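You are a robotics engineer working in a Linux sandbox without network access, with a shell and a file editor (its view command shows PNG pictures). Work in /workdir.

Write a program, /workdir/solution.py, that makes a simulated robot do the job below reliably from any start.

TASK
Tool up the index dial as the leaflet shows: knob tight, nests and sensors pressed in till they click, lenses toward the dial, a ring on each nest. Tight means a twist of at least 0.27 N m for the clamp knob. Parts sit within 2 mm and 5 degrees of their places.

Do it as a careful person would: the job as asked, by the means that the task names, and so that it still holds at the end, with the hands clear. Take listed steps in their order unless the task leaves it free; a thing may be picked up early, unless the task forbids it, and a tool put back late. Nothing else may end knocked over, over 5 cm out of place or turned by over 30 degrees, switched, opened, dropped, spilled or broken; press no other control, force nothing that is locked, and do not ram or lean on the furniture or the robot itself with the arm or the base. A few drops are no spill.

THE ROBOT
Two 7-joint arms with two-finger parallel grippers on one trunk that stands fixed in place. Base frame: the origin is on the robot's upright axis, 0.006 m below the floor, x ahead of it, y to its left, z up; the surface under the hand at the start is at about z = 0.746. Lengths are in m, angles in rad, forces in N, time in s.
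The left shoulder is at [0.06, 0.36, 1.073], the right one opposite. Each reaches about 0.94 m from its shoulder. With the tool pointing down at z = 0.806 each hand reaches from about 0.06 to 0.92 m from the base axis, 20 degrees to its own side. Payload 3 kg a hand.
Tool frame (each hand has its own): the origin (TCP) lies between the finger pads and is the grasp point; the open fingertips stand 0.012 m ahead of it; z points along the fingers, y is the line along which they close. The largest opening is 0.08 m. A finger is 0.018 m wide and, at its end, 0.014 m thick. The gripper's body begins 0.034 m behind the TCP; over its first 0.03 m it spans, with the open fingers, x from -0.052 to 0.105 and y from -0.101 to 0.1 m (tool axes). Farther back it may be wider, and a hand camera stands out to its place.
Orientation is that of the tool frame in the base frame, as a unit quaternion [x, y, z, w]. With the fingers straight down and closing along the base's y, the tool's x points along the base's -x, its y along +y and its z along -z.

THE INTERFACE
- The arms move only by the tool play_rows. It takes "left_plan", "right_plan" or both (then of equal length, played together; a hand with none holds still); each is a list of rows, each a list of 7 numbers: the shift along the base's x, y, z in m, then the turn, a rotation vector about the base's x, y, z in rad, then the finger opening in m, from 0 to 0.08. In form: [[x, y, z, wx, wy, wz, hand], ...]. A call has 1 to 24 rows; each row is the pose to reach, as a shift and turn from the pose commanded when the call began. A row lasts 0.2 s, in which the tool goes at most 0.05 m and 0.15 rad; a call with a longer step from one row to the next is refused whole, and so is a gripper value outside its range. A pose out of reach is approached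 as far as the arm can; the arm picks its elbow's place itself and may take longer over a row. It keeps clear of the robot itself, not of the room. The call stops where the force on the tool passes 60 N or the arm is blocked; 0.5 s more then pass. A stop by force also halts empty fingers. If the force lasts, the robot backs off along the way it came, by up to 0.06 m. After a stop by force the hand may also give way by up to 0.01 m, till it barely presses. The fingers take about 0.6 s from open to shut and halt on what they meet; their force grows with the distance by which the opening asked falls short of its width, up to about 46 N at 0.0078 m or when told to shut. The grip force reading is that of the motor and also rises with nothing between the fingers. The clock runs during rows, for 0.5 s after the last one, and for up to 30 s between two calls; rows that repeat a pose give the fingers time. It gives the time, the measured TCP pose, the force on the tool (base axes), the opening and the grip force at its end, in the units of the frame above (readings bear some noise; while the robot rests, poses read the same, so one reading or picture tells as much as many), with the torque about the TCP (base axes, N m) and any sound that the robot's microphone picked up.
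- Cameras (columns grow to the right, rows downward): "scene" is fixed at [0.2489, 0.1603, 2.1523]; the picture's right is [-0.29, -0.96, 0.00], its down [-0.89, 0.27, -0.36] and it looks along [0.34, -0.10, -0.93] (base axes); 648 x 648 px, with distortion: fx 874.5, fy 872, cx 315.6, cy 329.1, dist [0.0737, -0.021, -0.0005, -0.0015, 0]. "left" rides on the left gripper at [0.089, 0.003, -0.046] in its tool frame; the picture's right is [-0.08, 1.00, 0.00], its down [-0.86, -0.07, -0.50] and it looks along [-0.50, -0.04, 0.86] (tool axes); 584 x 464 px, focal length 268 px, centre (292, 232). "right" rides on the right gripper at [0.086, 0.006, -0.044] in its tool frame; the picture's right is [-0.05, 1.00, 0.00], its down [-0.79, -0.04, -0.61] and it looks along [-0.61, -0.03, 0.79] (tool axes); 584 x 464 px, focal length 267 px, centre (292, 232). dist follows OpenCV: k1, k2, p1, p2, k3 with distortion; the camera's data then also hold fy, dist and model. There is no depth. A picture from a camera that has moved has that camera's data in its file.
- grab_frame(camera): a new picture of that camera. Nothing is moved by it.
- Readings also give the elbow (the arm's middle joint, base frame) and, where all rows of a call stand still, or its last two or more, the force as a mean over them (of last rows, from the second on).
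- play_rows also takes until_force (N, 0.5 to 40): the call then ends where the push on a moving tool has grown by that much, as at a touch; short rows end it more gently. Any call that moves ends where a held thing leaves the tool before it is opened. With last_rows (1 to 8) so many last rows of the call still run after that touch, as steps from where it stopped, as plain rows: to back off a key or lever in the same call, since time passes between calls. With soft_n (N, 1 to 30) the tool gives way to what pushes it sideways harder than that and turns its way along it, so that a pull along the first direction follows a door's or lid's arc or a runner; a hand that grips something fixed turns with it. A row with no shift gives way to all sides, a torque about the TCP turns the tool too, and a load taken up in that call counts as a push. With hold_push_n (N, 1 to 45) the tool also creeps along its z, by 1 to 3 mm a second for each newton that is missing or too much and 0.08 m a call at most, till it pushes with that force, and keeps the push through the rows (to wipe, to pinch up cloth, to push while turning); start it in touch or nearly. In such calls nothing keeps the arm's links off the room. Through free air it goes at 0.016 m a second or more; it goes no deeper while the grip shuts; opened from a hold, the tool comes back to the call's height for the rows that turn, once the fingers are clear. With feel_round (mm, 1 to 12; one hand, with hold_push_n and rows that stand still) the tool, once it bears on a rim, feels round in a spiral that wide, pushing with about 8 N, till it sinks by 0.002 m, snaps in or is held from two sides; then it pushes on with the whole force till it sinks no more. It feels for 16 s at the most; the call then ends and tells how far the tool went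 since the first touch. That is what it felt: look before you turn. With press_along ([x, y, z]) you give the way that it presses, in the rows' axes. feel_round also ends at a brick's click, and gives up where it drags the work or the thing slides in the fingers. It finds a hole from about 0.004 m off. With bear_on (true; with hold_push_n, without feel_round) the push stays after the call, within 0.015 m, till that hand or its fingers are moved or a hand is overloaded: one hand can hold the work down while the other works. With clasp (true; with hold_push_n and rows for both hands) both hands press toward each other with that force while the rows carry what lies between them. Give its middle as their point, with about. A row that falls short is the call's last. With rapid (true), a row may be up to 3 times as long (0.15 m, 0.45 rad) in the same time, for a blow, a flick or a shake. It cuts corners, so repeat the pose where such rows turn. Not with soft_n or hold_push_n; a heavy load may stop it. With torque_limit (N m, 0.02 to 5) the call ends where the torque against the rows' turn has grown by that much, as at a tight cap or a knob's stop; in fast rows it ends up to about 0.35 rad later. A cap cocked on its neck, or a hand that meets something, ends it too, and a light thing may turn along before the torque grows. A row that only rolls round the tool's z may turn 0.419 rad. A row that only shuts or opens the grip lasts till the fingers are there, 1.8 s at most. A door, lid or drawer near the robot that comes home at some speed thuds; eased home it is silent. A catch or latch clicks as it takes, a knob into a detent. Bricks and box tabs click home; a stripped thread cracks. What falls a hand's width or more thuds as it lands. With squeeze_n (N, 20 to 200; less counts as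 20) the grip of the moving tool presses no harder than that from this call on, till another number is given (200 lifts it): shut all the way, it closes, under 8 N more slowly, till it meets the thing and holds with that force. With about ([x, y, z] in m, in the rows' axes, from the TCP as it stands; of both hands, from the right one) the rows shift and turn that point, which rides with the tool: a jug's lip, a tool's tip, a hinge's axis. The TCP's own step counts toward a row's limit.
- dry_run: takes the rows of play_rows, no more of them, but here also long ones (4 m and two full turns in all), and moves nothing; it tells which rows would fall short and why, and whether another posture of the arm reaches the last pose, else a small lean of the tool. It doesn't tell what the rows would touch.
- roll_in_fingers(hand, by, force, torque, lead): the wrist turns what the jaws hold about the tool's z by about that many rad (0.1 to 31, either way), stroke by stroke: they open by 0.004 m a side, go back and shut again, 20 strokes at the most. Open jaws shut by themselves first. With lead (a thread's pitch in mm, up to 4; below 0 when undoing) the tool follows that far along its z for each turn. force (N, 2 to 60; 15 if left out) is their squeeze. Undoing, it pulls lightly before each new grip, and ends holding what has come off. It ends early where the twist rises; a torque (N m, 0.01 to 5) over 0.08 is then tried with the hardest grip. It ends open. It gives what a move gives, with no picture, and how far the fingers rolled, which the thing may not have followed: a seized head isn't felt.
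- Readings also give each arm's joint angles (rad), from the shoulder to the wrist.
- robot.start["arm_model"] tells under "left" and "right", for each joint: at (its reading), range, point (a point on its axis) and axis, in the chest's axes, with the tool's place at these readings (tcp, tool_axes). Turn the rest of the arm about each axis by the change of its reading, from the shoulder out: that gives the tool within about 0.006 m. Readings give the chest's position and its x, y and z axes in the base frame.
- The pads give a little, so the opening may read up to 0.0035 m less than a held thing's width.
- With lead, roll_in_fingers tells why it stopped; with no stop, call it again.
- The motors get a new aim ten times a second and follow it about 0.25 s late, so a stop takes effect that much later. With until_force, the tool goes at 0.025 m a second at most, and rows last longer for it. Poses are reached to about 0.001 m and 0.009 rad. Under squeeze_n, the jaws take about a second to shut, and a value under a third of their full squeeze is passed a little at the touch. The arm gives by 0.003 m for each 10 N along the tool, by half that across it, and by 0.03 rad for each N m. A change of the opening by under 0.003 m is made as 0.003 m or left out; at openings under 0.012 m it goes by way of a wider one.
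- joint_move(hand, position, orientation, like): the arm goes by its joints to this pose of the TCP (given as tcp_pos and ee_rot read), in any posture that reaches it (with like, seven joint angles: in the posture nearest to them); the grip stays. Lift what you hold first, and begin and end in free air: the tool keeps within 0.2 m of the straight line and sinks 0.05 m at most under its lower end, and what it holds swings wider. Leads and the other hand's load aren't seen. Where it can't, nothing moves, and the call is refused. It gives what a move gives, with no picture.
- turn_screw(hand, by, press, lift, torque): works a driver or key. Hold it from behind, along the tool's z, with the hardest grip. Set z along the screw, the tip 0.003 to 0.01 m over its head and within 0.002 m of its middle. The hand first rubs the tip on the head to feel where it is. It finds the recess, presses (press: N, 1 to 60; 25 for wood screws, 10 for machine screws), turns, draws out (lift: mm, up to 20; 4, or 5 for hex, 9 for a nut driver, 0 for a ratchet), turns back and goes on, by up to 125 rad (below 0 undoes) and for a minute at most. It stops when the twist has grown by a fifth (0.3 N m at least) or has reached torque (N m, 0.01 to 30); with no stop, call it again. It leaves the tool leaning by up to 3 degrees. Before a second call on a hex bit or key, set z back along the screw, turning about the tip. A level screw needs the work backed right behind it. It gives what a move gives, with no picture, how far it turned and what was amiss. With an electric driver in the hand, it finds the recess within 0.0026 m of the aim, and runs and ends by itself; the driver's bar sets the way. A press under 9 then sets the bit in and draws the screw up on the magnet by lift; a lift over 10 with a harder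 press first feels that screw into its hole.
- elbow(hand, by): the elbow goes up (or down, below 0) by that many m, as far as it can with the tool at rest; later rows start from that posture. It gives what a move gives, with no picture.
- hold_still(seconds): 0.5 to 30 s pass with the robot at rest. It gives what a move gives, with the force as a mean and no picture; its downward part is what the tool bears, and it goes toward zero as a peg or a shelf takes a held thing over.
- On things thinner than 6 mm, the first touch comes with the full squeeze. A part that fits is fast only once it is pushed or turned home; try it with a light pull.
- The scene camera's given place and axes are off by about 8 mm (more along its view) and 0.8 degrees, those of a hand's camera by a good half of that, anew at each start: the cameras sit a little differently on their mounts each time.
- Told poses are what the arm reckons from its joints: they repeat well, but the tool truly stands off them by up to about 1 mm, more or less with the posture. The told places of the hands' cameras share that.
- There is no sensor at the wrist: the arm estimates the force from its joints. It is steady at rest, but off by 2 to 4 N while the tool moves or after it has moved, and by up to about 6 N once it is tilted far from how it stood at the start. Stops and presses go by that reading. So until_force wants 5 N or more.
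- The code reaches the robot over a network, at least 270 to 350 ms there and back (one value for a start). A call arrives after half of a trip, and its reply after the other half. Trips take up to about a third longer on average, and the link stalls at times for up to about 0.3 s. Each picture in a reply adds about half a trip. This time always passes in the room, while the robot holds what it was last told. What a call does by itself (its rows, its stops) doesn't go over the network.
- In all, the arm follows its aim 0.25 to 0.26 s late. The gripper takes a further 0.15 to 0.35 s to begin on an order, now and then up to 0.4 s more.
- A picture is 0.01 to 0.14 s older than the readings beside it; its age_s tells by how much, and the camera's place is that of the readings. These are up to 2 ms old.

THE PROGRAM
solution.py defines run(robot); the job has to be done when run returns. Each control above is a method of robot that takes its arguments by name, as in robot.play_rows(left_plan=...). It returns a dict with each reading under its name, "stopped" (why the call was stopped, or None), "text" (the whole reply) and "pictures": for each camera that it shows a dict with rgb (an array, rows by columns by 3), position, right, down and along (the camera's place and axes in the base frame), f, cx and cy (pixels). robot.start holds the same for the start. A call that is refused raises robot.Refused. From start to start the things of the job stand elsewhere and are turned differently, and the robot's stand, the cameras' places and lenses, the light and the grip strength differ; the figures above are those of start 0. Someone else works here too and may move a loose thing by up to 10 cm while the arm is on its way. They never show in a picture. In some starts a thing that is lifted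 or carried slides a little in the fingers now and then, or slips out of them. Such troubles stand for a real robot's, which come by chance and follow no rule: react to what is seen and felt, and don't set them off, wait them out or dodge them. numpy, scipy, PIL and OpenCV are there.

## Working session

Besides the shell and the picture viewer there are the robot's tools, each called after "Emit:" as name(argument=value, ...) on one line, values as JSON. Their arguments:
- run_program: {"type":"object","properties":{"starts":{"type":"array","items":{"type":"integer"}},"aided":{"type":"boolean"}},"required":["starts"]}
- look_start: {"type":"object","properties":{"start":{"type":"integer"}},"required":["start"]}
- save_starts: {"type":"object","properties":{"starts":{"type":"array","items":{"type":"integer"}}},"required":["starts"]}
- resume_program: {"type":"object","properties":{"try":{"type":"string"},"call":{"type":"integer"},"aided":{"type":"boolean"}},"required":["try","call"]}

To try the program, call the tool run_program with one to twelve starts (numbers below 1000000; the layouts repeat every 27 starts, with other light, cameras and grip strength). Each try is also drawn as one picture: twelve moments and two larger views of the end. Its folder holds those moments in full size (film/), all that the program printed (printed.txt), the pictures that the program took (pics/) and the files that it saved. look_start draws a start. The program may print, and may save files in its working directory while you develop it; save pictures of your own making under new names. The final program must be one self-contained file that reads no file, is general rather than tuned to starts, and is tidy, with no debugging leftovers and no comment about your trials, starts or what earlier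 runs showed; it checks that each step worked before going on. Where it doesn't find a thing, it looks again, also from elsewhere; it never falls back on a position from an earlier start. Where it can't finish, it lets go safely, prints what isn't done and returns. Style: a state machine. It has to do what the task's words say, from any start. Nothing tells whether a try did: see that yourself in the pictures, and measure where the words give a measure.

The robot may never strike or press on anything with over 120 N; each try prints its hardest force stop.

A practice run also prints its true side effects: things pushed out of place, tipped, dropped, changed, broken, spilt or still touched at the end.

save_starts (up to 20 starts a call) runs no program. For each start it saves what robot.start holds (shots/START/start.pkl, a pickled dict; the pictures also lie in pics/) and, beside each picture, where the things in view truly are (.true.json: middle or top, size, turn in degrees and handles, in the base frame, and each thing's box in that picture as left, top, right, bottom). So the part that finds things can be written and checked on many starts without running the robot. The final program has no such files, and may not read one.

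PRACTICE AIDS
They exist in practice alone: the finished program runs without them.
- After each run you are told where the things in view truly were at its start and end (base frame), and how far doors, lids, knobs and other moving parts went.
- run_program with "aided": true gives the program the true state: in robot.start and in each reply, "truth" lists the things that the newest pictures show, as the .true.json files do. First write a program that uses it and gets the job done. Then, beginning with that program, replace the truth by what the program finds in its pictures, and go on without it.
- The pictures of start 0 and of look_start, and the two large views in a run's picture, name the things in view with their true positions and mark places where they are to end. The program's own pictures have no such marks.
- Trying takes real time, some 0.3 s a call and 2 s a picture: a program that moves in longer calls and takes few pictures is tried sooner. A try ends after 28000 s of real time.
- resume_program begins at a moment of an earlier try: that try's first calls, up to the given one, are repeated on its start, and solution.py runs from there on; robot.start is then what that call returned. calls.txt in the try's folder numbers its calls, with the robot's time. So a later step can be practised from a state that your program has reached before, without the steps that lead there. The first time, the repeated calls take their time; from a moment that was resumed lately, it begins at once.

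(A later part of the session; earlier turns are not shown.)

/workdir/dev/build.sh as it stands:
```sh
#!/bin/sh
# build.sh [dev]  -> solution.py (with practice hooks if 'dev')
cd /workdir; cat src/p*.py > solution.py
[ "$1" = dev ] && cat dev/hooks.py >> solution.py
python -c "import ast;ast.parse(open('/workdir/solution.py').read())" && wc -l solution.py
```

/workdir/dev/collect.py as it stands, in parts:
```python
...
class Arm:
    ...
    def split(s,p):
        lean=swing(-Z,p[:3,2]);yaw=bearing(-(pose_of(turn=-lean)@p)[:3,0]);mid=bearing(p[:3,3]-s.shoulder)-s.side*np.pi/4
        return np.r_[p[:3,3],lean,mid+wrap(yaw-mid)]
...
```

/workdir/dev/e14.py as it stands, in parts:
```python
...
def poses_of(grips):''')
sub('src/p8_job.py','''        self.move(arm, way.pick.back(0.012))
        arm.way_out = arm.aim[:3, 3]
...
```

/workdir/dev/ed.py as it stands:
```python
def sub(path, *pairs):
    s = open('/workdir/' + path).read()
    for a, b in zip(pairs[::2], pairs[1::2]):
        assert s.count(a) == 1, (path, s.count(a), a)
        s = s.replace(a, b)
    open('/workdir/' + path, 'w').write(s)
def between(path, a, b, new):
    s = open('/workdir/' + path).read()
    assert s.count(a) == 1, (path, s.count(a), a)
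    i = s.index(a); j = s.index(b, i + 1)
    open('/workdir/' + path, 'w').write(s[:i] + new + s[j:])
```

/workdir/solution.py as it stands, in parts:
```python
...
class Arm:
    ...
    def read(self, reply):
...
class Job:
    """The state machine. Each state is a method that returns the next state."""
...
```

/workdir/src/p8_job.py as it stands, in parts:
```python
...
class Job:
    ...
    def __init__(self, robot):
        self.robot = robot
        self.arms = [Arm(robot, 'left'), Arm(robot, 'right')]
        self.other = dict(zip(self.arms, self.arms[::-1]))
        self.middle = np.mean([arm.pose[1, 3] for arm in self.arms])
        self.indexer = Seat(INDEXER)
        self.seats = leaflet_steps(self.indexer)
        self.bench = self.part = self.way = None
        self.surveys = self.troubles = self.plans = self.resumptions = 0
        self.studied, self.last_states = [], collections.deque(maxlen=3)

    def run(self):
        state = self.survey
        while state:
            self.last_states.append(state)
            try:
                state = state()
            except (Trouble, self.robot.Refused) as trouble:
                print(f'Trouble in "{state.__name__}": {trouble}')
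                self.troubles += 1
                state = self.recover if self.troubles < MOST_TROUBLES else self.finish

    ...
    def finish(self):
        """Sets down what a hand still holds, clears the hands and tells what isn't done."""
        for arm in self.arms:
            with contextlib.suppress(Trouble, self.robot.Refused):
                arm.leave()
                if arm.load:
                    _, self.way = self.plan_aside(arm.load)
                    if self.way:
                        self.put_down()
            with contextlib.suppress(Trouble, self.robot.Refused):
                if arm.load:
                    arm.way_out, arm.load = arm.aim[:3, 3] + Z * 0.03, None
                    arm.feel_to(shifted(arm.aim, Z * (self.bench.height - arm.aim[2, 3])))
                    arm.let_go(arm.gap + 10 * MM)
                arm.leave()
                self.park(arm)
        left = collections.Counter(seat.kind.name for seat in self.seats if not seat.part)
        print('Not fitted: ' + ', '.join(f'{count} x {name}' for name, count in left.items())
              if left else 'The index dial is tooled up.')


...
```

```bash
cd /workdir/dev && python - <<'EOF'
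from ed import *
sub('src/p8_job.py','''        self.robot = robot
        self.arms = [''','''        # Pictures that show too little raise the last three of these.
        self.faults = Trouble, robot.Refused, ValueError, IndexError, cv2.error
        self.arms = [''','except (Trouble, self.robot.Refused) as trouble:','except self.faults as trouble:')
s=open('/workdir/src/p8_job.py').read()
s=s.replace('contextlib.suppress(Trouble, self.robot.Refused)','contextlib.suppress(*self.faults)')
assert 'self.robot' not in s
open('/workdir/src/p8_job.py','w').write(s)
EOF
./build.sh; cd ..; cp solution.py data/sol_021.py; grep -n "open(\|pickle\|truth\|print(" solution.py; python - <<'EOF'
import ast,re,collections
src=open('/workdir/solution.py').read();t=ast.parse(src)
names=collections.Counter(re.findall(r'\w+',src))
for n in ast.walk(t):
    if isinstance(n,(ast.FunctionDef,ast.ClassDef)) and names[n.name]<2: print('unused',n.name)
    if isinstance(n,ast.Name) and isinstance(n.ctx,ast.Store) and names[n.id]<2: print('unused',n.id)
    if isinstance(n,ast.Attribute) and isinstance(n.ctx,ast.Store) and names[n.attr]<2: print('unused attr',n.attr)
EOF
```

```text
2370 solution.py
1875:                print(f'Trouble in "{state.__name__}": {trouble}')
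2365:        print('Not fitted: ' + ', '.join(f'{count} x {name}' for name, count in left.items())
```

Emit:
run_program(starts=[1080,1081,1082,1083,1084,1085,1086,1087,1088])

```text
start 1080: the program ran to its end; ended at 1727 s after 753 calls; force stops 0; side effects: none; picture: runs/021_start1080/film.png
truly, at the start (base frame, m): dial plate middle [0.808, 0.199, 0.759], turned -4.0 degrees; pull dowel middle [0.536, 0.341, 0.765], turned 19.0 degrees; pull dowel middle [0.806, 0.373, 0.765], turned -74.0 degrees; thick washer middle [0.535, 0.215, 0.75], turned 172.0 degrees; sample ring middle [0.743, -0.137, 0.765], turned -110.0 degrees; sample ring middle [0.802, -0.143, 0.765], turned -9.0 degrees; sample ring middle [0.737, -0.195, 0.765], turned 175.0 degrees; sample ring middle [0.797, -0.2, 0.765], turned -82.0 degrees; sample ring middle [0.732, -0.253, 0.765], turned -100.0 degrees; sample ring middle [0.792, -0.258, 0.765], turned -27.0 degrees; ring sensor middle [0.695, -0.086, 0.759], turned 62.0 degrees; ring sensor middle [0.841, -0.068, 0.76], turned 88.0 degrees; clamp knob middle [0.571, 0.398, 0.76], turned -9.0 degrees; ring nest middle [0.588, -0.362, 0.763], turned -170.0 degrees; ring nest middle [0.882, -0.195, 0.763], turned 142.0 degrees; ring nest middle [0.561, -0.014, 0.763], turned -48.0 degrees
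truly, at the end (base frame, m): dial plate middle [0.693, 0.009, 0.823], turned -89.0 degrees; pull dowel middle [0.653, 0.008, 0.819], turned 45.0 degrees; pull dowel middle [0.733, 0.009, 0.819], turned 121.0 degrees; thick washer middle [0.693, 0.009, 0.84], turned 140.0 degrees; sample ring middle [0.755, 0.046, 0.838], turned -171.0 degrees; sample ring middle [0.692, 0.081, 0.838], turned -21.0 degrees; sample ring middle [0.63, 0.044, 0.838], turned -117.0 degrees; sample ring middle [0.631, -0.028, 0.838], turned -79.0 degrees; sample ring middle [0.694, -0.063, 0.838], turned -68.0 degrees; sample ring middle [0.756, -0.026, 0.838], turned 27.0 degrees; ring sensor middle [0.811, 0.048, 0.826], turned -89.0 degrees; ring sensor middle [0.812, -0.028, 0.826], turned -89.0 degrees; clamp knob middle [0.694, 0.007, 0.859], turned -69.0 degrees; ring nest middle [0.63, 0.043, 0.827], turned -96.0 degrees; ring nest middle [0.695, -0.063, 0.827], turned -97.0 degrees; ring nest middle [0.756, -0.026, 0.827], turned 26.0 degrees
Trouble in "insert": the dowel did not go in
Trouble in "insert": the dowel did not go in
The index dial is tooled up.

start 1081: the program ran to its end; ended at 1540 s after 646 calls; force stops 0; side effects: none; picture: runs/021_start1081/film.png
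truly, at the start (base frame, m): dial plate middle [0.759, 0.204, 0.752], turned 177.0 degrees; pull dowel middle [0.502, 0.026, 0.758], turned -87.0 degrees; pull dowel middle [0.512, -0.045, 0.758], turned 86.0 degrees; thick washer middle [0.622, 0.169, 0.744], turned 113.0 degrees; sample ring middle [0.715, -0.175, 0.759], turned -47.0 degrees; sample ring middle [0.774, -0.178, 0.759], turned -151.0 degrees; sample ring middle [0.711, -0.233, 0.759], turned -48.0 degrees; sample ring middle [0.771, -0.236, 0.759], turned -9.0 degrees; sample ring middle [0.707, -0.291, 0.759], turned 107.0 degrees; sample ring middle [0.767, -0.294, 0.759], turned -93.0 degrees; ring sensor middle [0.58, -0.045, 0.747], turned -159.0 degrees; ring sensor middle [0.488, 0.299, 0.747], turned -140.0 degrees; clamp knob middle [0.76, 0.353, 0.754], turned 129.0 degrees; ring nest middle [0.558, 0.005, 0.756], turned 73.0 degrees; ring nest middle [0.876, -0.039, 0.756], turned 113.0 degrees; ring nest middle [0.788, -0.374, 0.756], turned 116.0 degrees
truly, at the end (base frame, m): dial plate middle [0.662, -0.019, 0.816], turned 93.0 degrees; pull dowel middle [0.622, -0.022, 0.812], turned -94.0 degrees; pull dowel middle [0.702, -0.017, 0.812], turned -152.0 degrees; thick washer middle [0.662, -0.019, 0.834], turned 104.0 degrees; sample ring middle [0.722, 0.02, 0.832], turned -100.0 degrees; sample ring middle [0.658, 0.052, 0.832], turned -149.0 degrees; sample ring middle [0.598, 0.013, 0.832], turned 23.0 degrees; sample ring middle [0.603, -0.059, 0.832], turned 3.0 degrees; sample ring middle [0.667, -0.091, 0.832], turned 117.0 degrees; sample ring middle [0.727, -0.052, 0.832], turned -33.0 degrees; ring sensor middle [0.782, -0.05, 0.819], turned -87.0 degrees;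 ring sensor middle [0.778, 0.026, 0.819], turned -86.0 degrees; clamp knob middle [0.663, -0.018, 0.853], turned 65.0 degrees; ring nest middle [0.658, 0.052, 0.821], turned 128.0 degrees; ring nest middle [0.722, 0.02, 0.821], turned -35.0 degrees; ring nest middle [0.667, -0.091, 0.821], turned 123.0 degrees
Trouble in "pick": the dial plate is not where it was
The index dial is tooled up.

start 1082: the program ran to its end; ended at 1510 s after 681 calls; force stops 0; side effects: none; picture: runs/021_start1082/film.png
truly, at the start (base frame, m): dial plate middle [0.754, 0.044, 0.748], turned -104.0 degrees; pull dowel middle [0.893, 0.202, 0.754], turned 121.0 degrees; pull dowel middle [0.666, 0.202, 0.754], turned 166.0 degrees; thick washer middle [0.586, 0.316, 0.739], turned 34.0 degrees; sample ring middle [0.695, -0.316, 0.754], turned 154.0 degrees; sample ring middle [0.746, -0.285, 0.754], turned -16.0 degrees; sample ring middle [0.725, -0.365, 0.754], turned -50.0 degrees; sample ring middle [0.776, -0.334, 0.754], turned 109.0 degrees; sample ring middle [0.755, -0.415, 0.754], turned -59.0 degrees; sample ring middle [0.806, -0.384, 0.754], turned -138.0 degrees; ring sensor middle [0.553, -0.211, 0.743], turned 95.0 degrees; ring sensor middle [0.815, 0.252, 0.743], turned -127.0 degrees; clamp knob middle [0.513, 0.072, 0.749], turned -99.0 degrees; ring nest middle [0.674, -0.223, 0.753], turned -97.0 degrees; ring nest middle [0.822, -0.215, 0.752], turned 71.0 degrees; ring nest middle [0.549, -0.068, 0.752], turned 141.0 degrees
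truly, at the end (base frame, m): dial plate middle [0.655, -0.13, 0.812], turned -96.0 degrees; pull dowel middle [0.695, -0.134, 0.808], turned 105.0 degrees; pull dowel middle [0.616, -0.126, 0.808], turned -160.0 degrees; thick washer middle [0.655, -0.13, 0.829], turned 24.0 degrees; sample ring middle [0.59, -0.16, 0.827], turned 131.0 degrees; sample ring middle [0.648, -0.202, 0.827], turned -53.0 degrees; sample ring middle [0.721, -0.1, 0.827], turned -66.0 degrees; sample ring middle [0.714, -0.172, 0.827], turned 132.0 degrees; sample ring middle [0.597, -0.088, 0.827], turned -13.0 degrees; sample ring middle [0.663, -0.059, 0.827], turned -134.0 degrees; ring sensor middle [0.776, -0.105, 0.815], turned -95.0 degrees; ring sensor middle [0.769, -0.18, 0.815], turned -96.0 degrees; clamp knob middle [0.654, -0.131, 0.848], turned -163.0 degrees; ring nest middle [0.662, -0.059, 0.817], turned 87.0 degrees; ring nest middle [0.649, -0.202, 0.817], turned 117.0 degrees; ring nest middle [0.714, -0.172, 0.817], turned 121.0 degrees
The index dial is tooled up.

start 1083: the program ran to its end; ended at 1655 s after 712 calls; force stops 0; side effects: none; picture: runs/021_start1083/film.png
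truly, at the start (base frame, m): dial plate middle [0.769, 0.297, 0.748], turned -80.0 degrees; pull dowel middle [0.88, 0.436, 0.754], turned 118.0 degrees; pull dowel middle [0.642, 0.228, 0.754], turned 36.0 degrees; thick washer middle [0.541, 0.119, 0.74], turned -136.0 degrees; sample ring middle [0.762, -0.121, 0.755], turned 13.0 degrees; sample ring middle [0.816, -0.146, 0.755], turned -115.0 degrees; sample ring middle [0.738, -0.174, 0.755], turned -145.0 degrees; sample ring middle [0.792, -0.199, 0.755], turned -26.0 degrees; sample ring middle [0.713, -0.226, 0.755], turned 141.0 degrees; sample ring middle [0.768, -0.251, 0.755], turned -115.0 degrees; ring sensor middle [0.865, 0.141, 0.743], turned -7.0 degrees; ring sensor middle [0.644, -0.024, 0.753], turned 83.0 degrees; clamp knob middle [0.505, 0.187, 0.75], turned -41.0 degrees; ring nest middle [0.701, -0.338, 0.753], turned -22.0 degrees; ring nest middle [0.706, -0.052, 0.753], turned 173.0 degrees; ring nest middle [0.863, 0.051, 0.753], turned 22.0 degrees
truly, at the end (base frame, m): dial plate middle [0.668, 0.048, 0.812], turned -90.0 degrees; pull dowel middle [0.628, 0.048, 0.808], turned -47.0 degrees; pull dowel middle [0.708, 0.048, 0.808], turned 77.0 degrees; thick washer middle [0.668, 0.048, 0.83], turned 177.0 degrees; sample ring middle [0.731, 0.084, 0.828], turned -30.0 degrees; sample ring middle [0.606, 0.085, 0.828], turned -34.0 degrees; sample ring middle [0.668, 0.121, 0.828], turned -89.0 degrees; sample ring middle [0.668, -0.024, 0.828], turned 21.0 degrees; sample ring middle [0.606, 0.012, 0.828], turned 165.0 degrees; sample ring middle [0.731, 0.012, 0.828], turned -88.0 degrees; ring sensor middle [0.787, 0.01, 0.815], turned -91.0 degrees; ring sensor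 middle [0.787, 0.086, 0.815], turned -90.0 degrees; clamp knob middle [0.668, 0.047, 0.849], turned -107.0 degrees; ring nest middle [0.668, -0.024, 0.817], turned 69.0 degrees; ring nest middle [0.731, 0.084, 0.817], turned -119.0 degrees; ring nest middle [0.668, 0.12, 0.817], turned -155.0 degrees
Trouble in "pick": the sensor is not where it was
The index dial is tooled up.

start 1084: the program ran to its end; ended at 1452 s after 590 calls; force stops 0; side effects: none; picture: runs/021_start1084/film.png
truly, at the start (base frame, m): dial plate middle [0.642, 0.25, 0.745], turned -4.0 degrees; pull dowel middle [0.51, 0.353, 0.751], turned 52.0 degrees; pull dowel middle [0.44, 0.06, 0.751], turned 80.0 degrees; thick washer middle [0.607, 0.549, 0.737], turned 84.0 degrees; sample ring middle [0.612, -0.101, 0.752], turned -75.0 degrees; sample ring middle [0.67, -0.086, 0.752], turned -75.0 degrees; sample ring middle [0.626, -0.157, 0.752], turned -103.0 degrees; sample ring middle [0.684, -0.142, 0.752], turned -145.0 degrees; sample ring middle [0.641, -0.213, 0.752], turned 115.0 degrees; sample ring middle [0.699, -0.198, 0.752], turned 80.0 degrees; ring sensor middle [0.52, 0.502, 0.74], turned -170.0 degrees; ring sensor middle [0.427, 0.215, 0.74], turned 52.0 degrees; clamp knob middle [0.644, 0.416, 0.747], turned -24.0 degrees; ring nest middle [0.506, 0.209, 0.75], turned -29.0 degrees; ring nest middle [0.433, -0.017, 0.75], turned -106.0 degrees; ring nest middle [0.659, -0.288, 0.75], turned 113.0 degrees
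truly, at the end (base frame, m): dial plate middle [0.559, 0.077, 0.809], turned -91.0 degrees; pull dowel middle [0.599, 0.076, 0.805], turned 40.0 degrees; pull dowel middle [0.519, 0.078, 0.805], turned -75.0 degrees; thick washer middle [0.559, 0.077, 0.827], turned 44.0 degrees; sample ring middle [0.56, 0.149, 0.825], turned -57.0 degrees; sample ring middle [0.622, 0.111, 0.825], turned -95.0 degrees; sample ring middle [0.498, 0.114, 0.825], turned -69.0 degrees; sample ring middle [0.496, 0.042, 0.825], turned -148.0 degrees; sample ring middle [0.557, 0.005, 0.825], turned 150.0 degrees; sample ring middle [0.621, 0.039, 0.825], turned 141.0 degrees; ring sensor middle [0.678, 0.112, 0.812], turned -92.0 degrees; ring sensor middle [0.676, 0.036, 0.812], turned -91.0 degrees; clamp knob middle [0.558, 0.076, 0.846], turned -119.0 degrees; ring nest middle [0.558, 0.005, 0.814], turned -54.0 degrees; ring nest middle [0.496, 0.042, 0.814], turned -104.0 degrees; ring nest middle [0.622, 0.112, 0.814], turned 121.0 degrees
The index dial is tooled up.

start 1085: the program ran to its end; ended at 1686 s after 729 calls; force stops 1, the hardest at 84 N; side effects: none; picture: runs/021_start1085/film.png
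truly, at the start (base frame, m): dial plate middle [0.523, 0.209, 0.744], turned 172.0 degrees; pull dowel middle [0.319, 0.204, 0.749], turned 135.0 degrees; pull dowel middle [0.673, 0.239, 0.749], turned 65.0 degrees; thick washer middle [0.303, 0.113, 0.735], turned 1.0 degrees; sample ring middle [0.53, -0.165, 0.75], turned 83.0 degrees; sample ring middle [0.587, -0.184, 0.75], turned -73.0 degrees; sample ring middle [0.511, -0.22, 0.75], turned -173.0 degrees; sample ring middle [0.568, -0.239, 0.75], turned -150.0 degrees; sample ring middle [0.493, -0.275, 0.75], turned -108.0 degrees; sample ring middle [0.55, -0.294, 0.75], turned -30.0 degrees; ring sensor middle [0.305, 0.01, 0.738], turned 166.0 degrees; ring sensor middle [0.424, -0.142, 0.738], turned 105.0 degrees; clamp knob middle [0.51, 0.416, 0.745], turned -72.0 degrees; ring nest middle [0.297, -0.11, 0.748], turned 70.0 degrees; ring nest middle [0.632, -0.054, 0.748], turned -156.0 degrees; ring nest middle [0.493, -0.39, 0.748], turned 140.0 degrees
truly, at the end (base frame, m): dial plate middle [0.449, -0.043, 0.808], turned 85.0 degrees; pull dowel middle [0.41, -0.04, 0.804], turned 140.0 degrees; pull dowel middle [0.489, -0.047, 0.804], turned 104.0 degrees; thick washer middle [0.45, -0.044, 0.825], turned -48.0 degrees; sample ring middle [0.514, -0.013, 0.823], turned 135.0 degrees; sample ring middle [0.456, 0.029, 0.823], turned -86.0 degrees; sample ring middle [0.391, -0.002, 0.823], turned -127.0 degrees; sample ring middle [0.444, -0.115, 0.823], turned -147.0 degrees; sample ring middle [0.384, -0.074, 0.823], turned -152.0 degrees; sample ring middle [0.509, -0.084, 0.823], turned -44.0 degrees; ring sensor middle [0.57, -0.015, 0.811], turned -95.0 degrees; ring sensor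 middle [0.564, -0.091, 0.811], turned -95.0 degrees; clamp knob middle [0.448, -0.043, 0.844], turned 151.0 degrees; ring nest middle [0.384, -0.074, 0.812], turned -42.0 degrees; ring nest middle [0.455, 0.028, 0.812], turned -42.0 degrees; ring nest middle [0.39, -0.003, 0.812], turned -115.0 degrees
Trouble in "pick": the left arm was stopped in row 2 (left hand): the force on the tool passed its limit at 84 N (the readings are from after the stop); the commanded pose is now the measured one
Trouble in "put_down": the nest is not where it was
The index dial is tooled up.

start 1086: the program ran to its end; ended at 1706 s after 723 calls; force stops 0; side effects: none; picture: runs/021_start1086/film.png
truly, at the start (base frame, m): dial plate middle [0.724, 0.186, 0.743], turned -99.0 degrees; pull dowel middle [0.763, 0.297, 0.749], turned 18.0 degrees; pull dowel middle [0.653, 0.05, 0.749], turned 143.0 degrees; thick washer middle [0.584, 0.366, 0.735], turned 157.0 degrees; sample ring middle [0.706, -0.175, 0.75], turned -9.0 degrees; sample ring middle [0.76, -0.149, 0.75], turned -78.0 degrees; sample ring middle [0.73, -0.227, 0.75], turned 40.0 degrees; sample ring middle [0.785, -0.202, 0.75], turned 104.0 degrees; sample ring middle [0.755, -0.28, 0.75], turned -65.0 degrees; sample ring middle [0.809, -0.254, 0.75], turned -65.0 degrees; ring sensor middle [0.667, 0.367, 0.738], turned 116.0 degrees; clamp knob middle [0.515, 0.422, 0.745], turned -42.0 degrees; ring nest middle [0.499, 0.023, 0.747], turned 175.0 degrees; ring nest middle [0.457, -0.271, 0.747], turned 91.0 degrees; ring nest middle [0.509, -0.138, 0.747], turned 83.0 degrees; ring nest middle [0.731, -0.377, 0.747], turned 90.0 degrees
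truly, at the end (base frame, m): dial plate middle [0.621, -0.035, 0.807], turned -92.0 degrees; pull dowel middle [0.66, -0.036, 0.803], turned 49.0 degrees; pull dowel middle [0.581, -0.033, 0.803], turned -165.0 degrees; thick washer middle [0.621, -0.034, 0.825], turned 141.0 degrees; sample ring middle [0.557, -0.068, 0.823], turned -43.0 degrees; sample ring middle [0.617, -0.106, 0.823], turned -156.0 degrees; sample ring middle [0.681, -0.073, 0.823], turned 95.0 degrees; sample ring middle [0.685, -0.002, 0.823], turned 103.0 degrees; sample ring middle [0.624, 0.037, 0.823], turned -40.0 degrees; sample ring middle [0.56, 0.004, 0.823], turned -7.0 degrees; ring sensor middle [0.737, -0.079, 0.81], turned -93.0 degrees; ring sensor middle [0.741, -0.003, 0.81], turned -93.0 degrees; clamp knob middle [0.62, -0.035, 0.844], turned -141.0 degrees; ring nest middle [0.624, 0.037, 0.812], turned 116.0 degrees; ring nest middle [0.618, -0.107, 0.812], turned 127.0 degrees; ring nest middle [0.56, 0.004, 0.812], turned -14.0 degrees
Trouble in "insert": the dowel did not go in
Trouble in "insert": the nest left the right hand
The index dial is tooled up.

start 1087: the program ran to its end; ended at 1546 s after 636 calls; force stops 1, the hardest at 60 N; side effects: none; picture: runs/021_start1087/film.png
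truly, at the start (base frame, m): dial plate middle [0.541, 0.146, 0.75], turned -103.0 degrees; pull dowel middle [0.281, 0.288, 0.756], turned -67.0 degrees; pull dowel middle [0.306, -0.055, 0.756], turned 175.0 degrees; thick washer middle [0.397, 0.331, 0.741], turned -45.0 degrees; sample ring middle [0.534, -0.23, 0.756], turned -53.0 degrees; sample ring middle [0.594, -0.226, 0.756], turned 74.0 degrees; sample ring middle [0.538, -0.288, 0.756], turned 89.0 degrees; sample ring middle [0.598, -0.284, 0.756], turned -87.0 degrees; sample ring middle [0.541, -0.345, 0.756], turned -87.0 degrees; sample ring middle [0.601, -0.342, 0.756], turned -42.0 degrees; ring sensor middle [0.561, -0.152, 0.755], turned -92.0 degrees; ring sensor middle [0.388, 0.017, 0.745], turned 30.0 degrees; clamp knob middle [0.505, 0.304, 0.751], turned 56.0 degrees; ring nest middle [0.479, -0.488, 0.754], turned -57.0 degrees; ring nest middle [0.392, -0.264, 0.761], turned -13.0 degrees; ring nest middle [0.34, -0.196, 0.754], turned 139.0 degrees
truly, at the end (base frame, m): dial plate middle [0.464, -0.08, 0.814], turned -86.0 degrees; pull dowel middle [0.503, -0.077, 0.81], turned -44.0 degrees; pull dowel middle [0.424, -0.082, 0.81], turned 20.0 degrees; thick washer middle [0.464, -0.079, 0.831], turned -94.0 degrees; sample ring middle [0.404, -0.12, 0.829], turned 64.0 degrees; sample ring middle [0.469, -0.152, 0.829], turned 59.0 degrees; sample ring middle [0.528, -0.111, 0.829], turned 55.0 degrees; sample ring middle [0.523, -0.04, 0.829], turned -73.0 degrees; sample ring middle [0.459, -0.007, 0.829], turned -62.0 degrees; sample ring middle [0.399, -0.048, 0.829], turned 42.0 degrees; ring sensor middle [0.583, -0.11, 0.817], turned -86.0 degrees; ring sensor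 middle [0.579, -0.034, 0.817], turned -86.0 degrees; clamp knob middle [0.465, -0.079, 0.85], turned 10.0 degrees; ring nest middle [0.523, -0.039, 0.819], turned 2.0 degrees; ring nest middle [0.404, -0.12, 0.819], turned -34.0 degrees; ring nest middle [0.399, -0.048, 0.819], turned 62.0 degrees
Trouble in "pick": the knob is not where it was
The index dial is tooled up.

start 1088: the program ran to its end; ended at 1484 s after 623 calls; force stops 1, the hardest at 60 N; side effects: none; picture: runs/021_start1088/film.png
truly, at the start (base frame, m): dial plate middle [0.68, 0.233, 0.749], turned -28.0 degrees; pull dowel middle [0.446, 0.306, 0.755], turned -76.0 degrees; pull dowel middle [0.624, 0.421, 0.755], turned -55.0 degrees; thick washer middle [0.684, 0.446, 0.741], turned 16.0 degrees; sample ring middle [0.708, -0.079, 0.756], turned -15.0 degrees; sample ring middle [0.768, -0.069, 0.756], turned 56.0 degrees; sample ring middle [0.718, -0.136, 0.756], turned -81.0 degrees; sample ring middle [0.777, -0.126, 0.756], turned -1.0 degrees; sample ring middle [0.727, -0.193, 0.756], turned 69.0 degrees; sample ring middle [0.786, -0.183, 0.756], turned 35.0 degrees; ring sensor middle [0.458, 0.366, 0.744], turned 99.0 degrees; ring sensor middle [0.541, 0.022, 0.744], turned 178.0 degrees; clamp knob middle [0.548, 0.453, 0.751], turned 79.0 degrees; ring nest middle [0.601, -0.381, 0.754], turned 24.0 degrees; ring nest middle [0.757, -0.354, 0.754], turned -48.0 degrees; ring nest middle [0.468, -0.169, 0.754], turned -130.0 degrees
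truly, at the end (base frame, m): dial plate middle [0.629, 0.045, 0.813], turned -89.0 degrees; pull dowel middle [0.668, 0.046, 0.809], turned -159.0 degrees; pull dowel middle [0.589, 0.045, 0.809], turned -25.0 degrees; thick washer middle [0.628, 0.045, 0.831], turned -12.0 degrees; sample ring middle [0.69, 0.082, 0.829], turned -85.0 degrees; sample ring middle [0.628, 0.117, 0.829], turned -5.0 degrees; sample ring middle [0.566, 0.08, 0.829], turned -20.0 degrees; sample ring middle [0.567, 0.008, 0.829], turned -10.0 degrees; sample ring middle [0.63, -0.027, 0.829], turned 80.0 degrees; sample ring middle [0.691, 0.01, 0.829], turned 92.0 degrees; ring sensor middle [0.747, 0.009, 0.816], turned -90.0 degrees; ring sensor middle [0.746, 0.085, 0.816], turned -89.0 degrees; clamp knob middle [0.63, 0.045, 0.85], turned -1.0 degrees; ring nest middle [0.691, 0.01, 0.818], turned -22.0 degrees; ring nest middle [0.629, -0.027, 0.818], turned -44.0 degrees; ring nest middle [0.566, 0.08, 0.818], turned -108.0 degrees
The index dial is tooled up.
```

```bash
cd /workdir && ls runs/021_start1085 runs/021_start1085/film | head -40; ls runs/021_start1085/pics | wc -l; head -5 runs/021_start1085/calls.txt | cut -c1-400; for s in 1085 1087 1088; do echo -- $s; grep -n -i "limit" runs/021_start$s/calls.txt | cut -c1-400; done
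```

```text
runs/021_start1085:
calls.txt
film
film.png
pics
printed.txt
solution.py

runs/021_start1085/film:
00_0s.png
01_37s.png
02_94s.png
03_151s.png
04_231s.png
05_353s.png
06_497s.png
07_687s.png
08_1055s.png
09_1235s.png
10_1447s.png
11_1686s.png
280
1 3.1 s play_rows
2 6.3 s play_rows
3 6.7 s grab_frame
4 9.9 s play_rows
5 10.3 s grab_frame
-- 1085
-- 1087
-- 1088
```

```bash
cd /workdir && for s in 1085 1080 1086; do echo -- $s; grep -n "hold_still\|roll_in" runs/021_start$s/calls.txt | cut -d: -f2 | tr '\n' ';'; echo; done; ls runs/021_start1085/pics | head -8; n=$(grep -m1 hold_still runs/021_start1085/calls.txt | cut -d' ' -f1); sed -n "$((n-22)),$((n+6))p" runs/021_start1085/calls.txt | tr '\n' ';'; echo; head -$n runs/021_start1085/calls.txt | grep -c grab_frame
```

```text
-- 1085
86 232.6 s hold_still;87 234.5 s hold_still;106 270.8 s hold_still;107 272.6 s hold_still;331 780.4 s roll_in_fingers;332 850.8 s roll_in_fingers;333 903.3 s roll_in_fingers;
-- 1080
196 527.8 s hold_still;198 531.0 s hold_still;213 560.1 s hold_still;215 563.2 s hold_still;370 900.5 s roll_in_fingers;371 967.6 s roll_in_fingers;372 1004.8 s roll_in_fingers;
-- 1086
166 419.4 s hold_still;167 421.2 s hold_still;305 742.8 s roll_in_fingers;306 811.7 s roll_in_fingers;307 851.1 s roll_in_fingers;467 1196.1 s hold_still;468 1198.0 s hold_still;
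000_left.json
000_left.png
000_right.json
000_right.png
000_scene.json
000_scene.png
004_left.json
004_left.png
64 178.9 s play_rows;65 180.3 s elbow;66 185.3 s play_rows;67 186.5 s play_rows;68 186.8 s grab_frame;69 188.0 s play_rows;70 189.8 s play_rows;71 191.3 s play_rows;72 192.5 s play_rows;73 192.8 s grab_frame;74 206.1 s elbow;75 210.3 s play_rows;76 211.8 s play_rows;77 216.9 s play_rows;78 219.0 s play_rows;79 219.4 s grab_frame;80 220.7 s play_rows;81 225.3 s play_rows;82 225.7 s grab_frame;83 227.6 s play_rows;84 229.6 s play_rows;85 230.7 s play_rows;86 232.6 s hold_still;87 234.5 s hold_still;88 234.8 s grab_frame;89 236.1 s elbow;90 241.6 s play_rows;91 241.9 s grab_frame;92 244.2 s elbow;
26
```

```bash
cd /workdir && ls runs/021_start1085/pics/*.png | sed -n '27,36p'; python - <<'EOF'
from PIL import Image
import glob
f=sorted(glob.glob('/workdir/runs/021_start1085/pics/*.png'))
f=[x for x in f if 79<=int(x.split('/')[-1][:3])<=96]+['/workdir/runs/021_start1085/film/04_231s.png']
print(f)
im=Image.new('RGB',(1500,800))
for i,x in enumerate(f[-6:]):
    a=Image.open(x).convert('RGB');a.thumbnail((500,400));im.paste(a,(i%3*500,i//3*400))
im.save('/workdir/pics/m.png')
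EOF
```

```text
runs/021_start1085/pics/092_right.png
runs/021_start1085/pics/100_left.png
runs/021_start1085/pics/103_left.png
runs/021_start1085/pics/110_left.png
runs/021_start1085/pics/113_right.png
runs/021_start1085/pics/117_right.png
runs/021_start1085/pics/124_left.png
runs/021_start1085/pics/129_left.png
runs/021_start1085/pics/137_left.png
runs/021_start1085/pics/140_left.png
['/workdir/runs/021_start1085/pics/081_left.png', '/workdir/runs/021_start1085/pics/087_right.png', '/workdir/runs/021_start1085/pics/092_right.png', '/workdir/runs/021_start1085/film/04_231s.png']
```

View /workdir/pics/m.png

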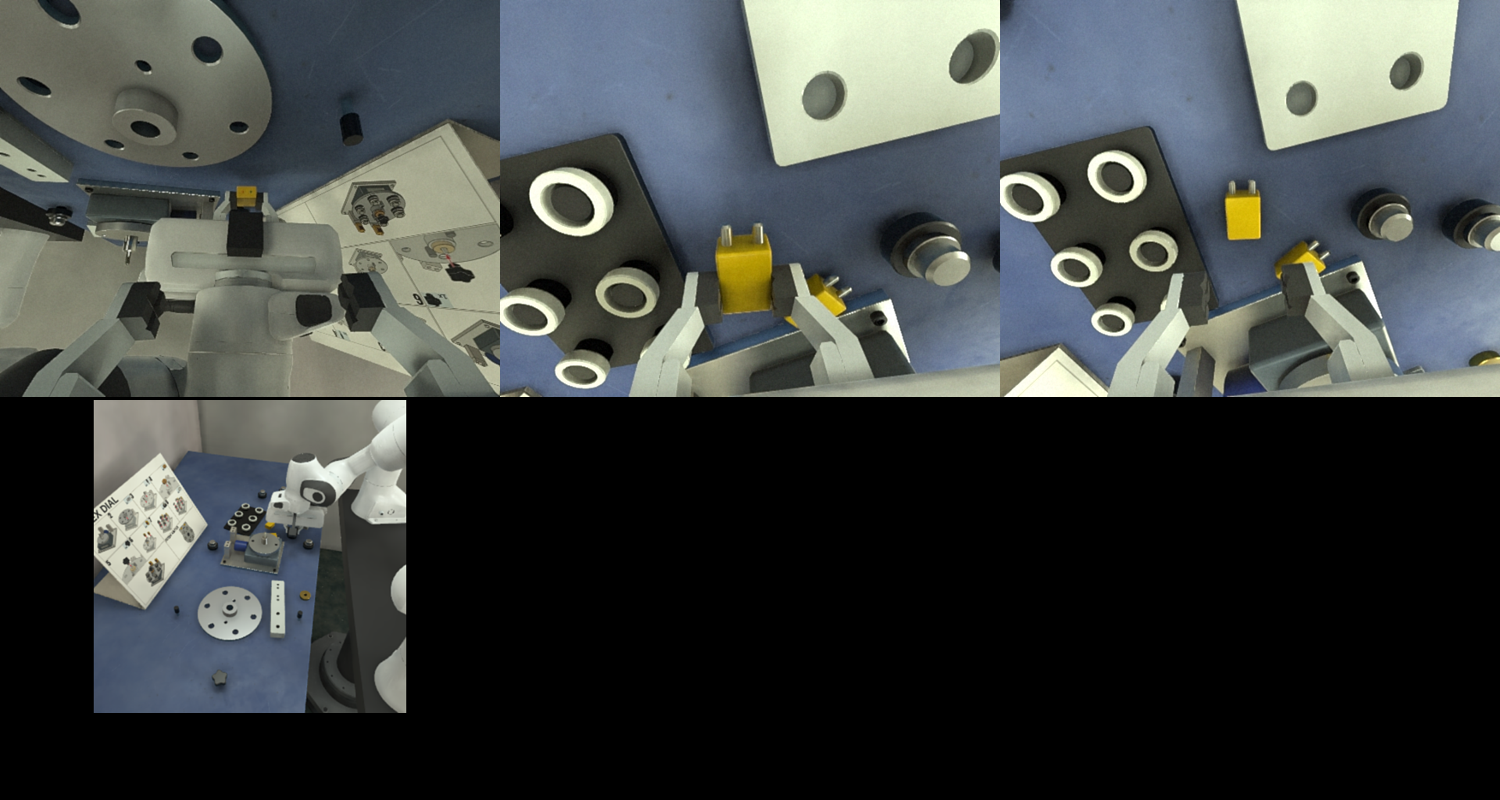

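View /workdir/runs/021_start1085/film/04_231s.png

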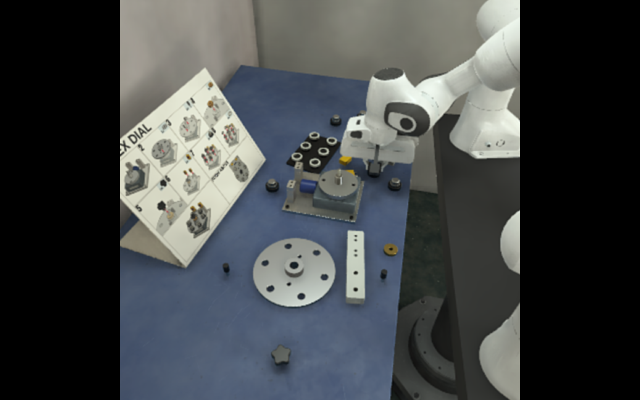

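```bash
cd /workdir && dev/build.sh dev && cat >> solution.py <<'EOF'
_choose = Job.choose
def choose(s):
    if s.seats[2].part: return None
    return _choose(s)
Job.choose = choose
EOF
sed -n 60,110p runs/021_start1085/calls.txt | tr '\n' ';'; ls runs/021_start1085/pics/*.png | head -34 | xargs -n1 basename | tr '\n' ' '
```

```text
2450 solution.py
60 171.6 s play_rows;61 172.0 s grab_frame;62 174.0 s play_rows;63 174.4 s grab_frame;64 178.9 s play_rows;65 180.3 s elbow;66 185.3 s play_rows;67 186.5 s play_rows;68 186.8 s grab_frame;69 188.0 s play_rows;70 189.8 s play_rows;71 191.3 s play_rows;72 192.5 s play_rows;73 192.8 s grab_frame;74 206.1 s elbow;75 210.3 s play_rows;76 211.8 s play_rows;77 216.9 s play_rows;78 219.0 s play_rows;79 219.4 s grab_frame;80 220.7 s play_rows;81 225.3 s play_rows;82 225.7 s grab_frame;83 227.6 s play_rows;84 229.6 s play_rows;85 230.7 s play_rows;86 232.6 s hold_still;87 234.5 s hold_still;88 234.8 s grab_frame;89 236.1 s elbow;90 241.6 s play_rows;91 241.9 s grab_frame;92 244.2 s elbow;93 245.9 s play_rows;94 246.2 s grab_frame;95 248.8 s elbow;96 253.8 s play_rows;97 255.5 s elbow;98 260.5 s play_rows;99 263.1 s play_rows;100 263.4 s grab_frame;101 264.6 s play_rows;102 265.9 s play_rows;103 267.1 s play_rows;104 268.4 s play_rows;105 268.8 s grab_frame;106 270.8 s hold_still;107 272.6 s hold_still;108 274.5 s play_rows;109 276.4 s play_rows;110 278.1 s elbow;000_left.png 000_right.png 000_scene.png 004_left.png 006_left.png 009_left.png 011_left.png 014_left.png 016_left.png 022_right.png 025_right.png 029_right.png 033_right.png 036_right.png 038_right.png 041_right.png 044_right.png 052_left.png 055_left.png 063_right.png 067_right.png 074_right.png 075_right.png 078_left.png 081_left.png 087_right.png 092_right.png 100_left.png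 103_left.png 110_left.png 113_right.png 117_right.png 124_left.png 129_left.png 
```

Emit:
run_program(starts=[1085,1080,1086,1087], aided=true)

```text
start 1085: the program ran to its end; ended at 462 s after 199 calls; force stops 1, the hardest at 60 N; side effects: none; picture: runs/022_start1085/film.png
truly, at the start (base frame, m): dial plate middle [0.523, 0.209, 0.744], turned 172.0 degrees; pull dowel middle [0.319, 0.204, 0.749], turned 135.0 degrees; pull dowel middle [0.673, 0.239, 0.749], turned 65.0 degrees; thick washer middle [0.303, 0.113, 0.735], turned 1.0 degrees; sample ring middle [0.53, -0.165, 0.75], turned 83.0 degrees; sample ring middle [0.587, -0.184, 0.75], turned -73.0 degrees; sample ring middle [0.511, -0.22, 0.75], turned -173.0 degrees; sample ring middle [0.568, -0.239, 0.75], turned -150.0 degrees; sample ring middle [0.493, -0.275, 0.75], turned -108.0 degrees; sample ring middle [0.55, -0.294, 0.75], turned -30.0 degrees; ring sensor middle [0.305, 0.01, 0.738], turned 166.0 degrees; ring sensor middle [0.424, -0.142, 0.738], turned 105.0 degrees; clamp knob middle [0.51, 0.416, 0.745], turned -72.0 degrees; ring nest middle [0.297, -0.11, 0.748], turned 70.0 degrees; ring nest middle [0.632, -0.054, 0.748], turned -156.0 degrees; ring nest middle [0.493, -0.39, 0.748], turned 140.0 degrees
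truly, at the end (base frame, m): dial plate middle [0.449, -0.043, 0.808], turned 86.0 degrees; pull dowel middle [0.41, -0.04, 0.804], turned 150.0 degrees; pull dowel middle [0.489, -0.047, 0.804], turned 99.0 degrees; thick washer middle [0.303, 0.113, 0.735], turned 1.0 degrees; sample ring middle [0.53, -0.165, 0.75], turned 83.0 degrees; sample ring middle [0.587, -0.184, 0.75], turned -73.0 degrees; sample ring middle [0.511, -0.22, 0.75], turned -173.0 degrees; sample ring middle [0.568, -0.239, 0.75], turned -150.0 degrees; sample ring middle [0.493, -0.275, 0.75], turned -108.0 degrees; sample ring middle [0.55, -0.294, 0.75], turned -30.0 degrees; ring sensor middle [0.619, 0.09, 0.738], turned -151.0 degrees; ring sensor middle [0.65, 0.315, 0.738], turned 149.0 degrees; clamp knob middle [0.51, 0.416, 0.745], turned -72.0 degrees; ring nest middle [0.297, -0.11, 0.748], turned 70.0 degrees; ring nest middle [0.632, -0.054, 0.748], turned -156.0 degrees; ring nest middle [0.493, -0.39, 0.748], turned 140.0 degrees

start 1080: the program ran to its end; ended at 616 s after 255 calls; force stops 0; side effects: none; picture: runs/022_start1080/film.png
truly, at the start (base frame, m): dial plate middle [0.808, 0.199, 0.759], turned -4.0 degrees; pull dowel middle [0.536, 0.341, 0.765], turned 19.0 degrees; pull dowel middle [0.806, 0.373, 0.765], turned -74.0 degrees; thick washer middle [0.535, 0.215, 0.75], turned 172.0 degrees; sample ring middle [0.743, -0.137, 0.765], turned -110.0 degrees; sample ring middle [0.802, -0.143, 0.765], turned -9.0 degrees; sample ring middle [0.737, -0.195, 0.765], turned 175.0 degrees; sample ring middle [0.797, -0.2, 0.765], turned -82.0 degrees; sample ring middle [0.732, -0.253, 0.765], turned -100.0 degrees;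 sample ring middle [0.792, -0.258, 0.765], turned -27.0 degrees; ring sensor middle [0.695, -0.086, 0.759], turned 62.0 degrees; ring sensor middle [0.841, -0.068, 0.76], turned 88.0 degrees; clamp knob middle [0.571, 0.398, 0.76], turned -9.0 degrees; ring nest middle [0.588, -0.362, 0.763], turned -170.0 degrees; ring nest middle [0.882, -0.195, 0.763], turned 142.0 degrees; ring nest middle [0.561, -0.014, 0.763], turned -48.0 degrees
truly, at the end (base frame, m): dial plate middle [0.693, 0.009, 0.823], turned -89.0 degrees; pull dowel middle [0.653, 0.008, 0.819], turned 58.0 degrees; pull dowel middle [0.733, 0.009, 0.819], turned -43.0 degrees; thick washer middle [0.535, 0.215, 0.75], turned 172.0 degrees; sample ring middle [0.743, -0.137, 0.765], turned -110.0 degrees; sample ring middle [0.802, -0.143, 0.765], turned -9.0 degrees; sample ring middle [0.737, -0.195, 0.765], turned 175.0 degrees; sample ring middle [0.797, -0.2, 0.765], turned -82.0 degrees; sample ring middle [0.732, -0.253, 0.765], turned -100.0 degrees; sample ring middle [0.792, -0.258, 0.765], turned -27.0 degrees; ring sensor middle [0.714, -0.455, 0.754], turned -58.0 degrees; ring sensor middle [0.561, -0.09, 0.754], turned -180.0 degrees; clamp knob middle [0.571, 0.398, 0.76], turned -9.0 degrees; ring nest middle [0.588, -0.362, 0.763], turned -170.0 degrees; ring nest middle [0.882, -0.195, 0.763], turned 142.0 degrees; ring nest middle [0.561, -0.014, 0.763], turned -48.0 degrees

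start 1086: the program ran to its end; ended at 733 s after 319 calls; force stops 0; side effects: none; picture: runs/022_start1086/film.png
truly, at the start (base frame, m): dial plate middle [0.724, 0.186, 0.743], turned -99.0 degrees; pull dowel middle [0.763, 0.297, 0.749], turned 18.0 degrees; pull dowel middle [0.653, 0.05, 0.749], turned 143.0 degrees; thick washer middle [0.584, 0.366, 0.735], turned 157.0 degrees; sample ring middle [0.706, -0.175, 0.75], turned -9.0 degrees; sample ring middle [0.76, -0.149, 0.75], turned -78.0 degrees; sample ring middle [0.73, -0.227, 0.75], turned 40.0 degrees; sample ring middle [0.785, -0.202, 0.75], turned 104.0 degrees; sample ring middle [0.755, -0.28, 0.75], turned -65.0 degrees; sample ring middle [0.809, -0.254, 0.75], turned -65.0 degrees; ring sensor middle [0.667, 0.367, 0.738], turned 116.0 degrees; clamp knob middle [0.515, 0.422, 0.745], turned -42.0 degrees; ring nest middle [0.499, 0.023, 0.747], turned 175.0 degrees; ring nest middle [0.457, -0.271, 0.747], turned 91.0 degrees; ring nest middle [0.509, -0.138, 0.747], turned 83.0 degrees; ring nest middle [0.731, -0.377, 0.747], turned 90.0 degrees
truly, at the end (base frame, m): dial plate middle [0.621, -0.035, 0.807], turned -93.0 degrees; pull dowel middle [0.581, -0.032, 0.803], turned 55.0 degrees; pull dowel middle [0.661, -0.037, 0.803], turned 12.0 degrees; thick washer middle [0.584, 0.366, 0.735], turned 157.0 degrees; sample ring middle [0.706, -0.175, 0.75], turned -9.0 degrees; sample ring middle [0.76, -0.149, 0.75], turned -78.0 degrees; sample ring middle [0.73, -0.227, 0.75], turned 40.0 degrees; sample ring middle [0.785, -0.202, 0.75], turned 104.0 degrees; sample ring middle [0.755, -0.28, 0.75], turned -65.0 degrees; sample ring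 middle [0.809, -0.254, 0.75], turned -65.0 degrees; ring sensor middle [0.667, 0.367, 0.738], turned 116.0 degrees; ring sensor middle [0.47, 0.181, 0.738], turned 57.0 degrees; clamp knob middle [0.515, 0.422, 0.745], turned -42.0 degrees; ring nest middle [0.499, 0.023, 0.747], turned 175.0 degrees; ring nest middle [0.457, -0.271, 0.747], turned 91.0 degrees; ring nest middle [0.509, -0.138, 0.747], turned 83.0 degrees
Trouble in "put_down": the dowel is not where it was
Trouble in "insert": the dowel left the left hand
Trouble in "insert": the dowel did not go in

start 1087: the program ran to its end; ended at 837 s after 342 calls; force stops 0; side effects: none; picture: runs/022_start1087/film.png
truly, at the start (base frame, m): dial plate middle [0.541, 0.146, 0.75], turned -103.0 degrees; pull dowel middle [0.281, 0.288, 0.756], turned -67.0 degrees; pull dowel middle [0.306, -0.055, 0.756], turned 175.0 degrees; thick washer middle [0.397, 0.331, 0.741], turned -45.0 degrees; sample ring middle [0.534, -0.23, 0.756], turned -53.0 degrees; sample ring middle [0.594, -0.226, 0.756], turned 74.0 degrees; sample ring middle [0.538, -0.288, 0.756], turned 89.0 degrees; sample ring middle [0.598, -0.284, 0.756], turned -87.0 degrees; sample ring middle [0.541, -0.345, 0.756], turned -87.0 degrees; sample ring middle [0.601, -0.342, 0.756], turned -42.0 degrees; ring sensor middle [0.561, -0.152, 0.755], turned -92.0 degrees; ring sensor middle [0.388, 0.017, 0.745], turned 30.0 degrees; clamp knob middle [0.505, 0.304, 0.751], turned 56.0 degrees; ring nest middle [0.479, -0.488, 0.754], turned -57.0 degrees; ring nest middle [0.392, -0.264, 0.761], turned -13.0 degrees; ring nest middle [0.34, -0.196, 0.754], turned 139.0 degrees
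truly, at the end (base frame, m): dial plate middle [0.463, -0.08, 0.814], turned -86.0 degrees; pull dowel middle [0.503, -0.077, 0.81], turned -42.0 degrees; pull dowel middle [0.423, -0.082, 0.81], turned 59.0 degrees; thick washer middle [0.397, 0.331, 0.741], turned -45.0 degrees; sample ring middle [0.534, -0.23, 0.756], turned -53.0 degrees; sample ring middle [0.594, -0.226, 0.756], turned 74.0 degrees; sample ring middle [0.538, -0.288, 0.756], turned 89.0 degrees; sample ring middle [0.598, -0.284, 0.756], turned -87.0 degrees; sample ring middle [0.541, -0.345, 0.756], turned -87.0 degrees; sample ring middle [0.601, -0.342, 0.756], turned -42.0 degrees; ring sensor middle [0.711, 0.3, 0.745], turned -118.0 degrees; ring sensor middle [0.378, 0.098, 0.749], turned -141.0 degrees; clamp knob middle [0.505, 0.304, 0.751], turned 56.0 degrees; ring nest middle [0.479, -0.488, 0.754], turned -57.0 degrees; ring nest middle [0.392, -0.264, 0.761], turned -13.0 degrees; ring nest middle [0.34, -0.196, 0.754], turned 139.0 degrees
Trouble in "pick": the nest is not where it was
Trouble in "put_down": the sensor is not where it was
```

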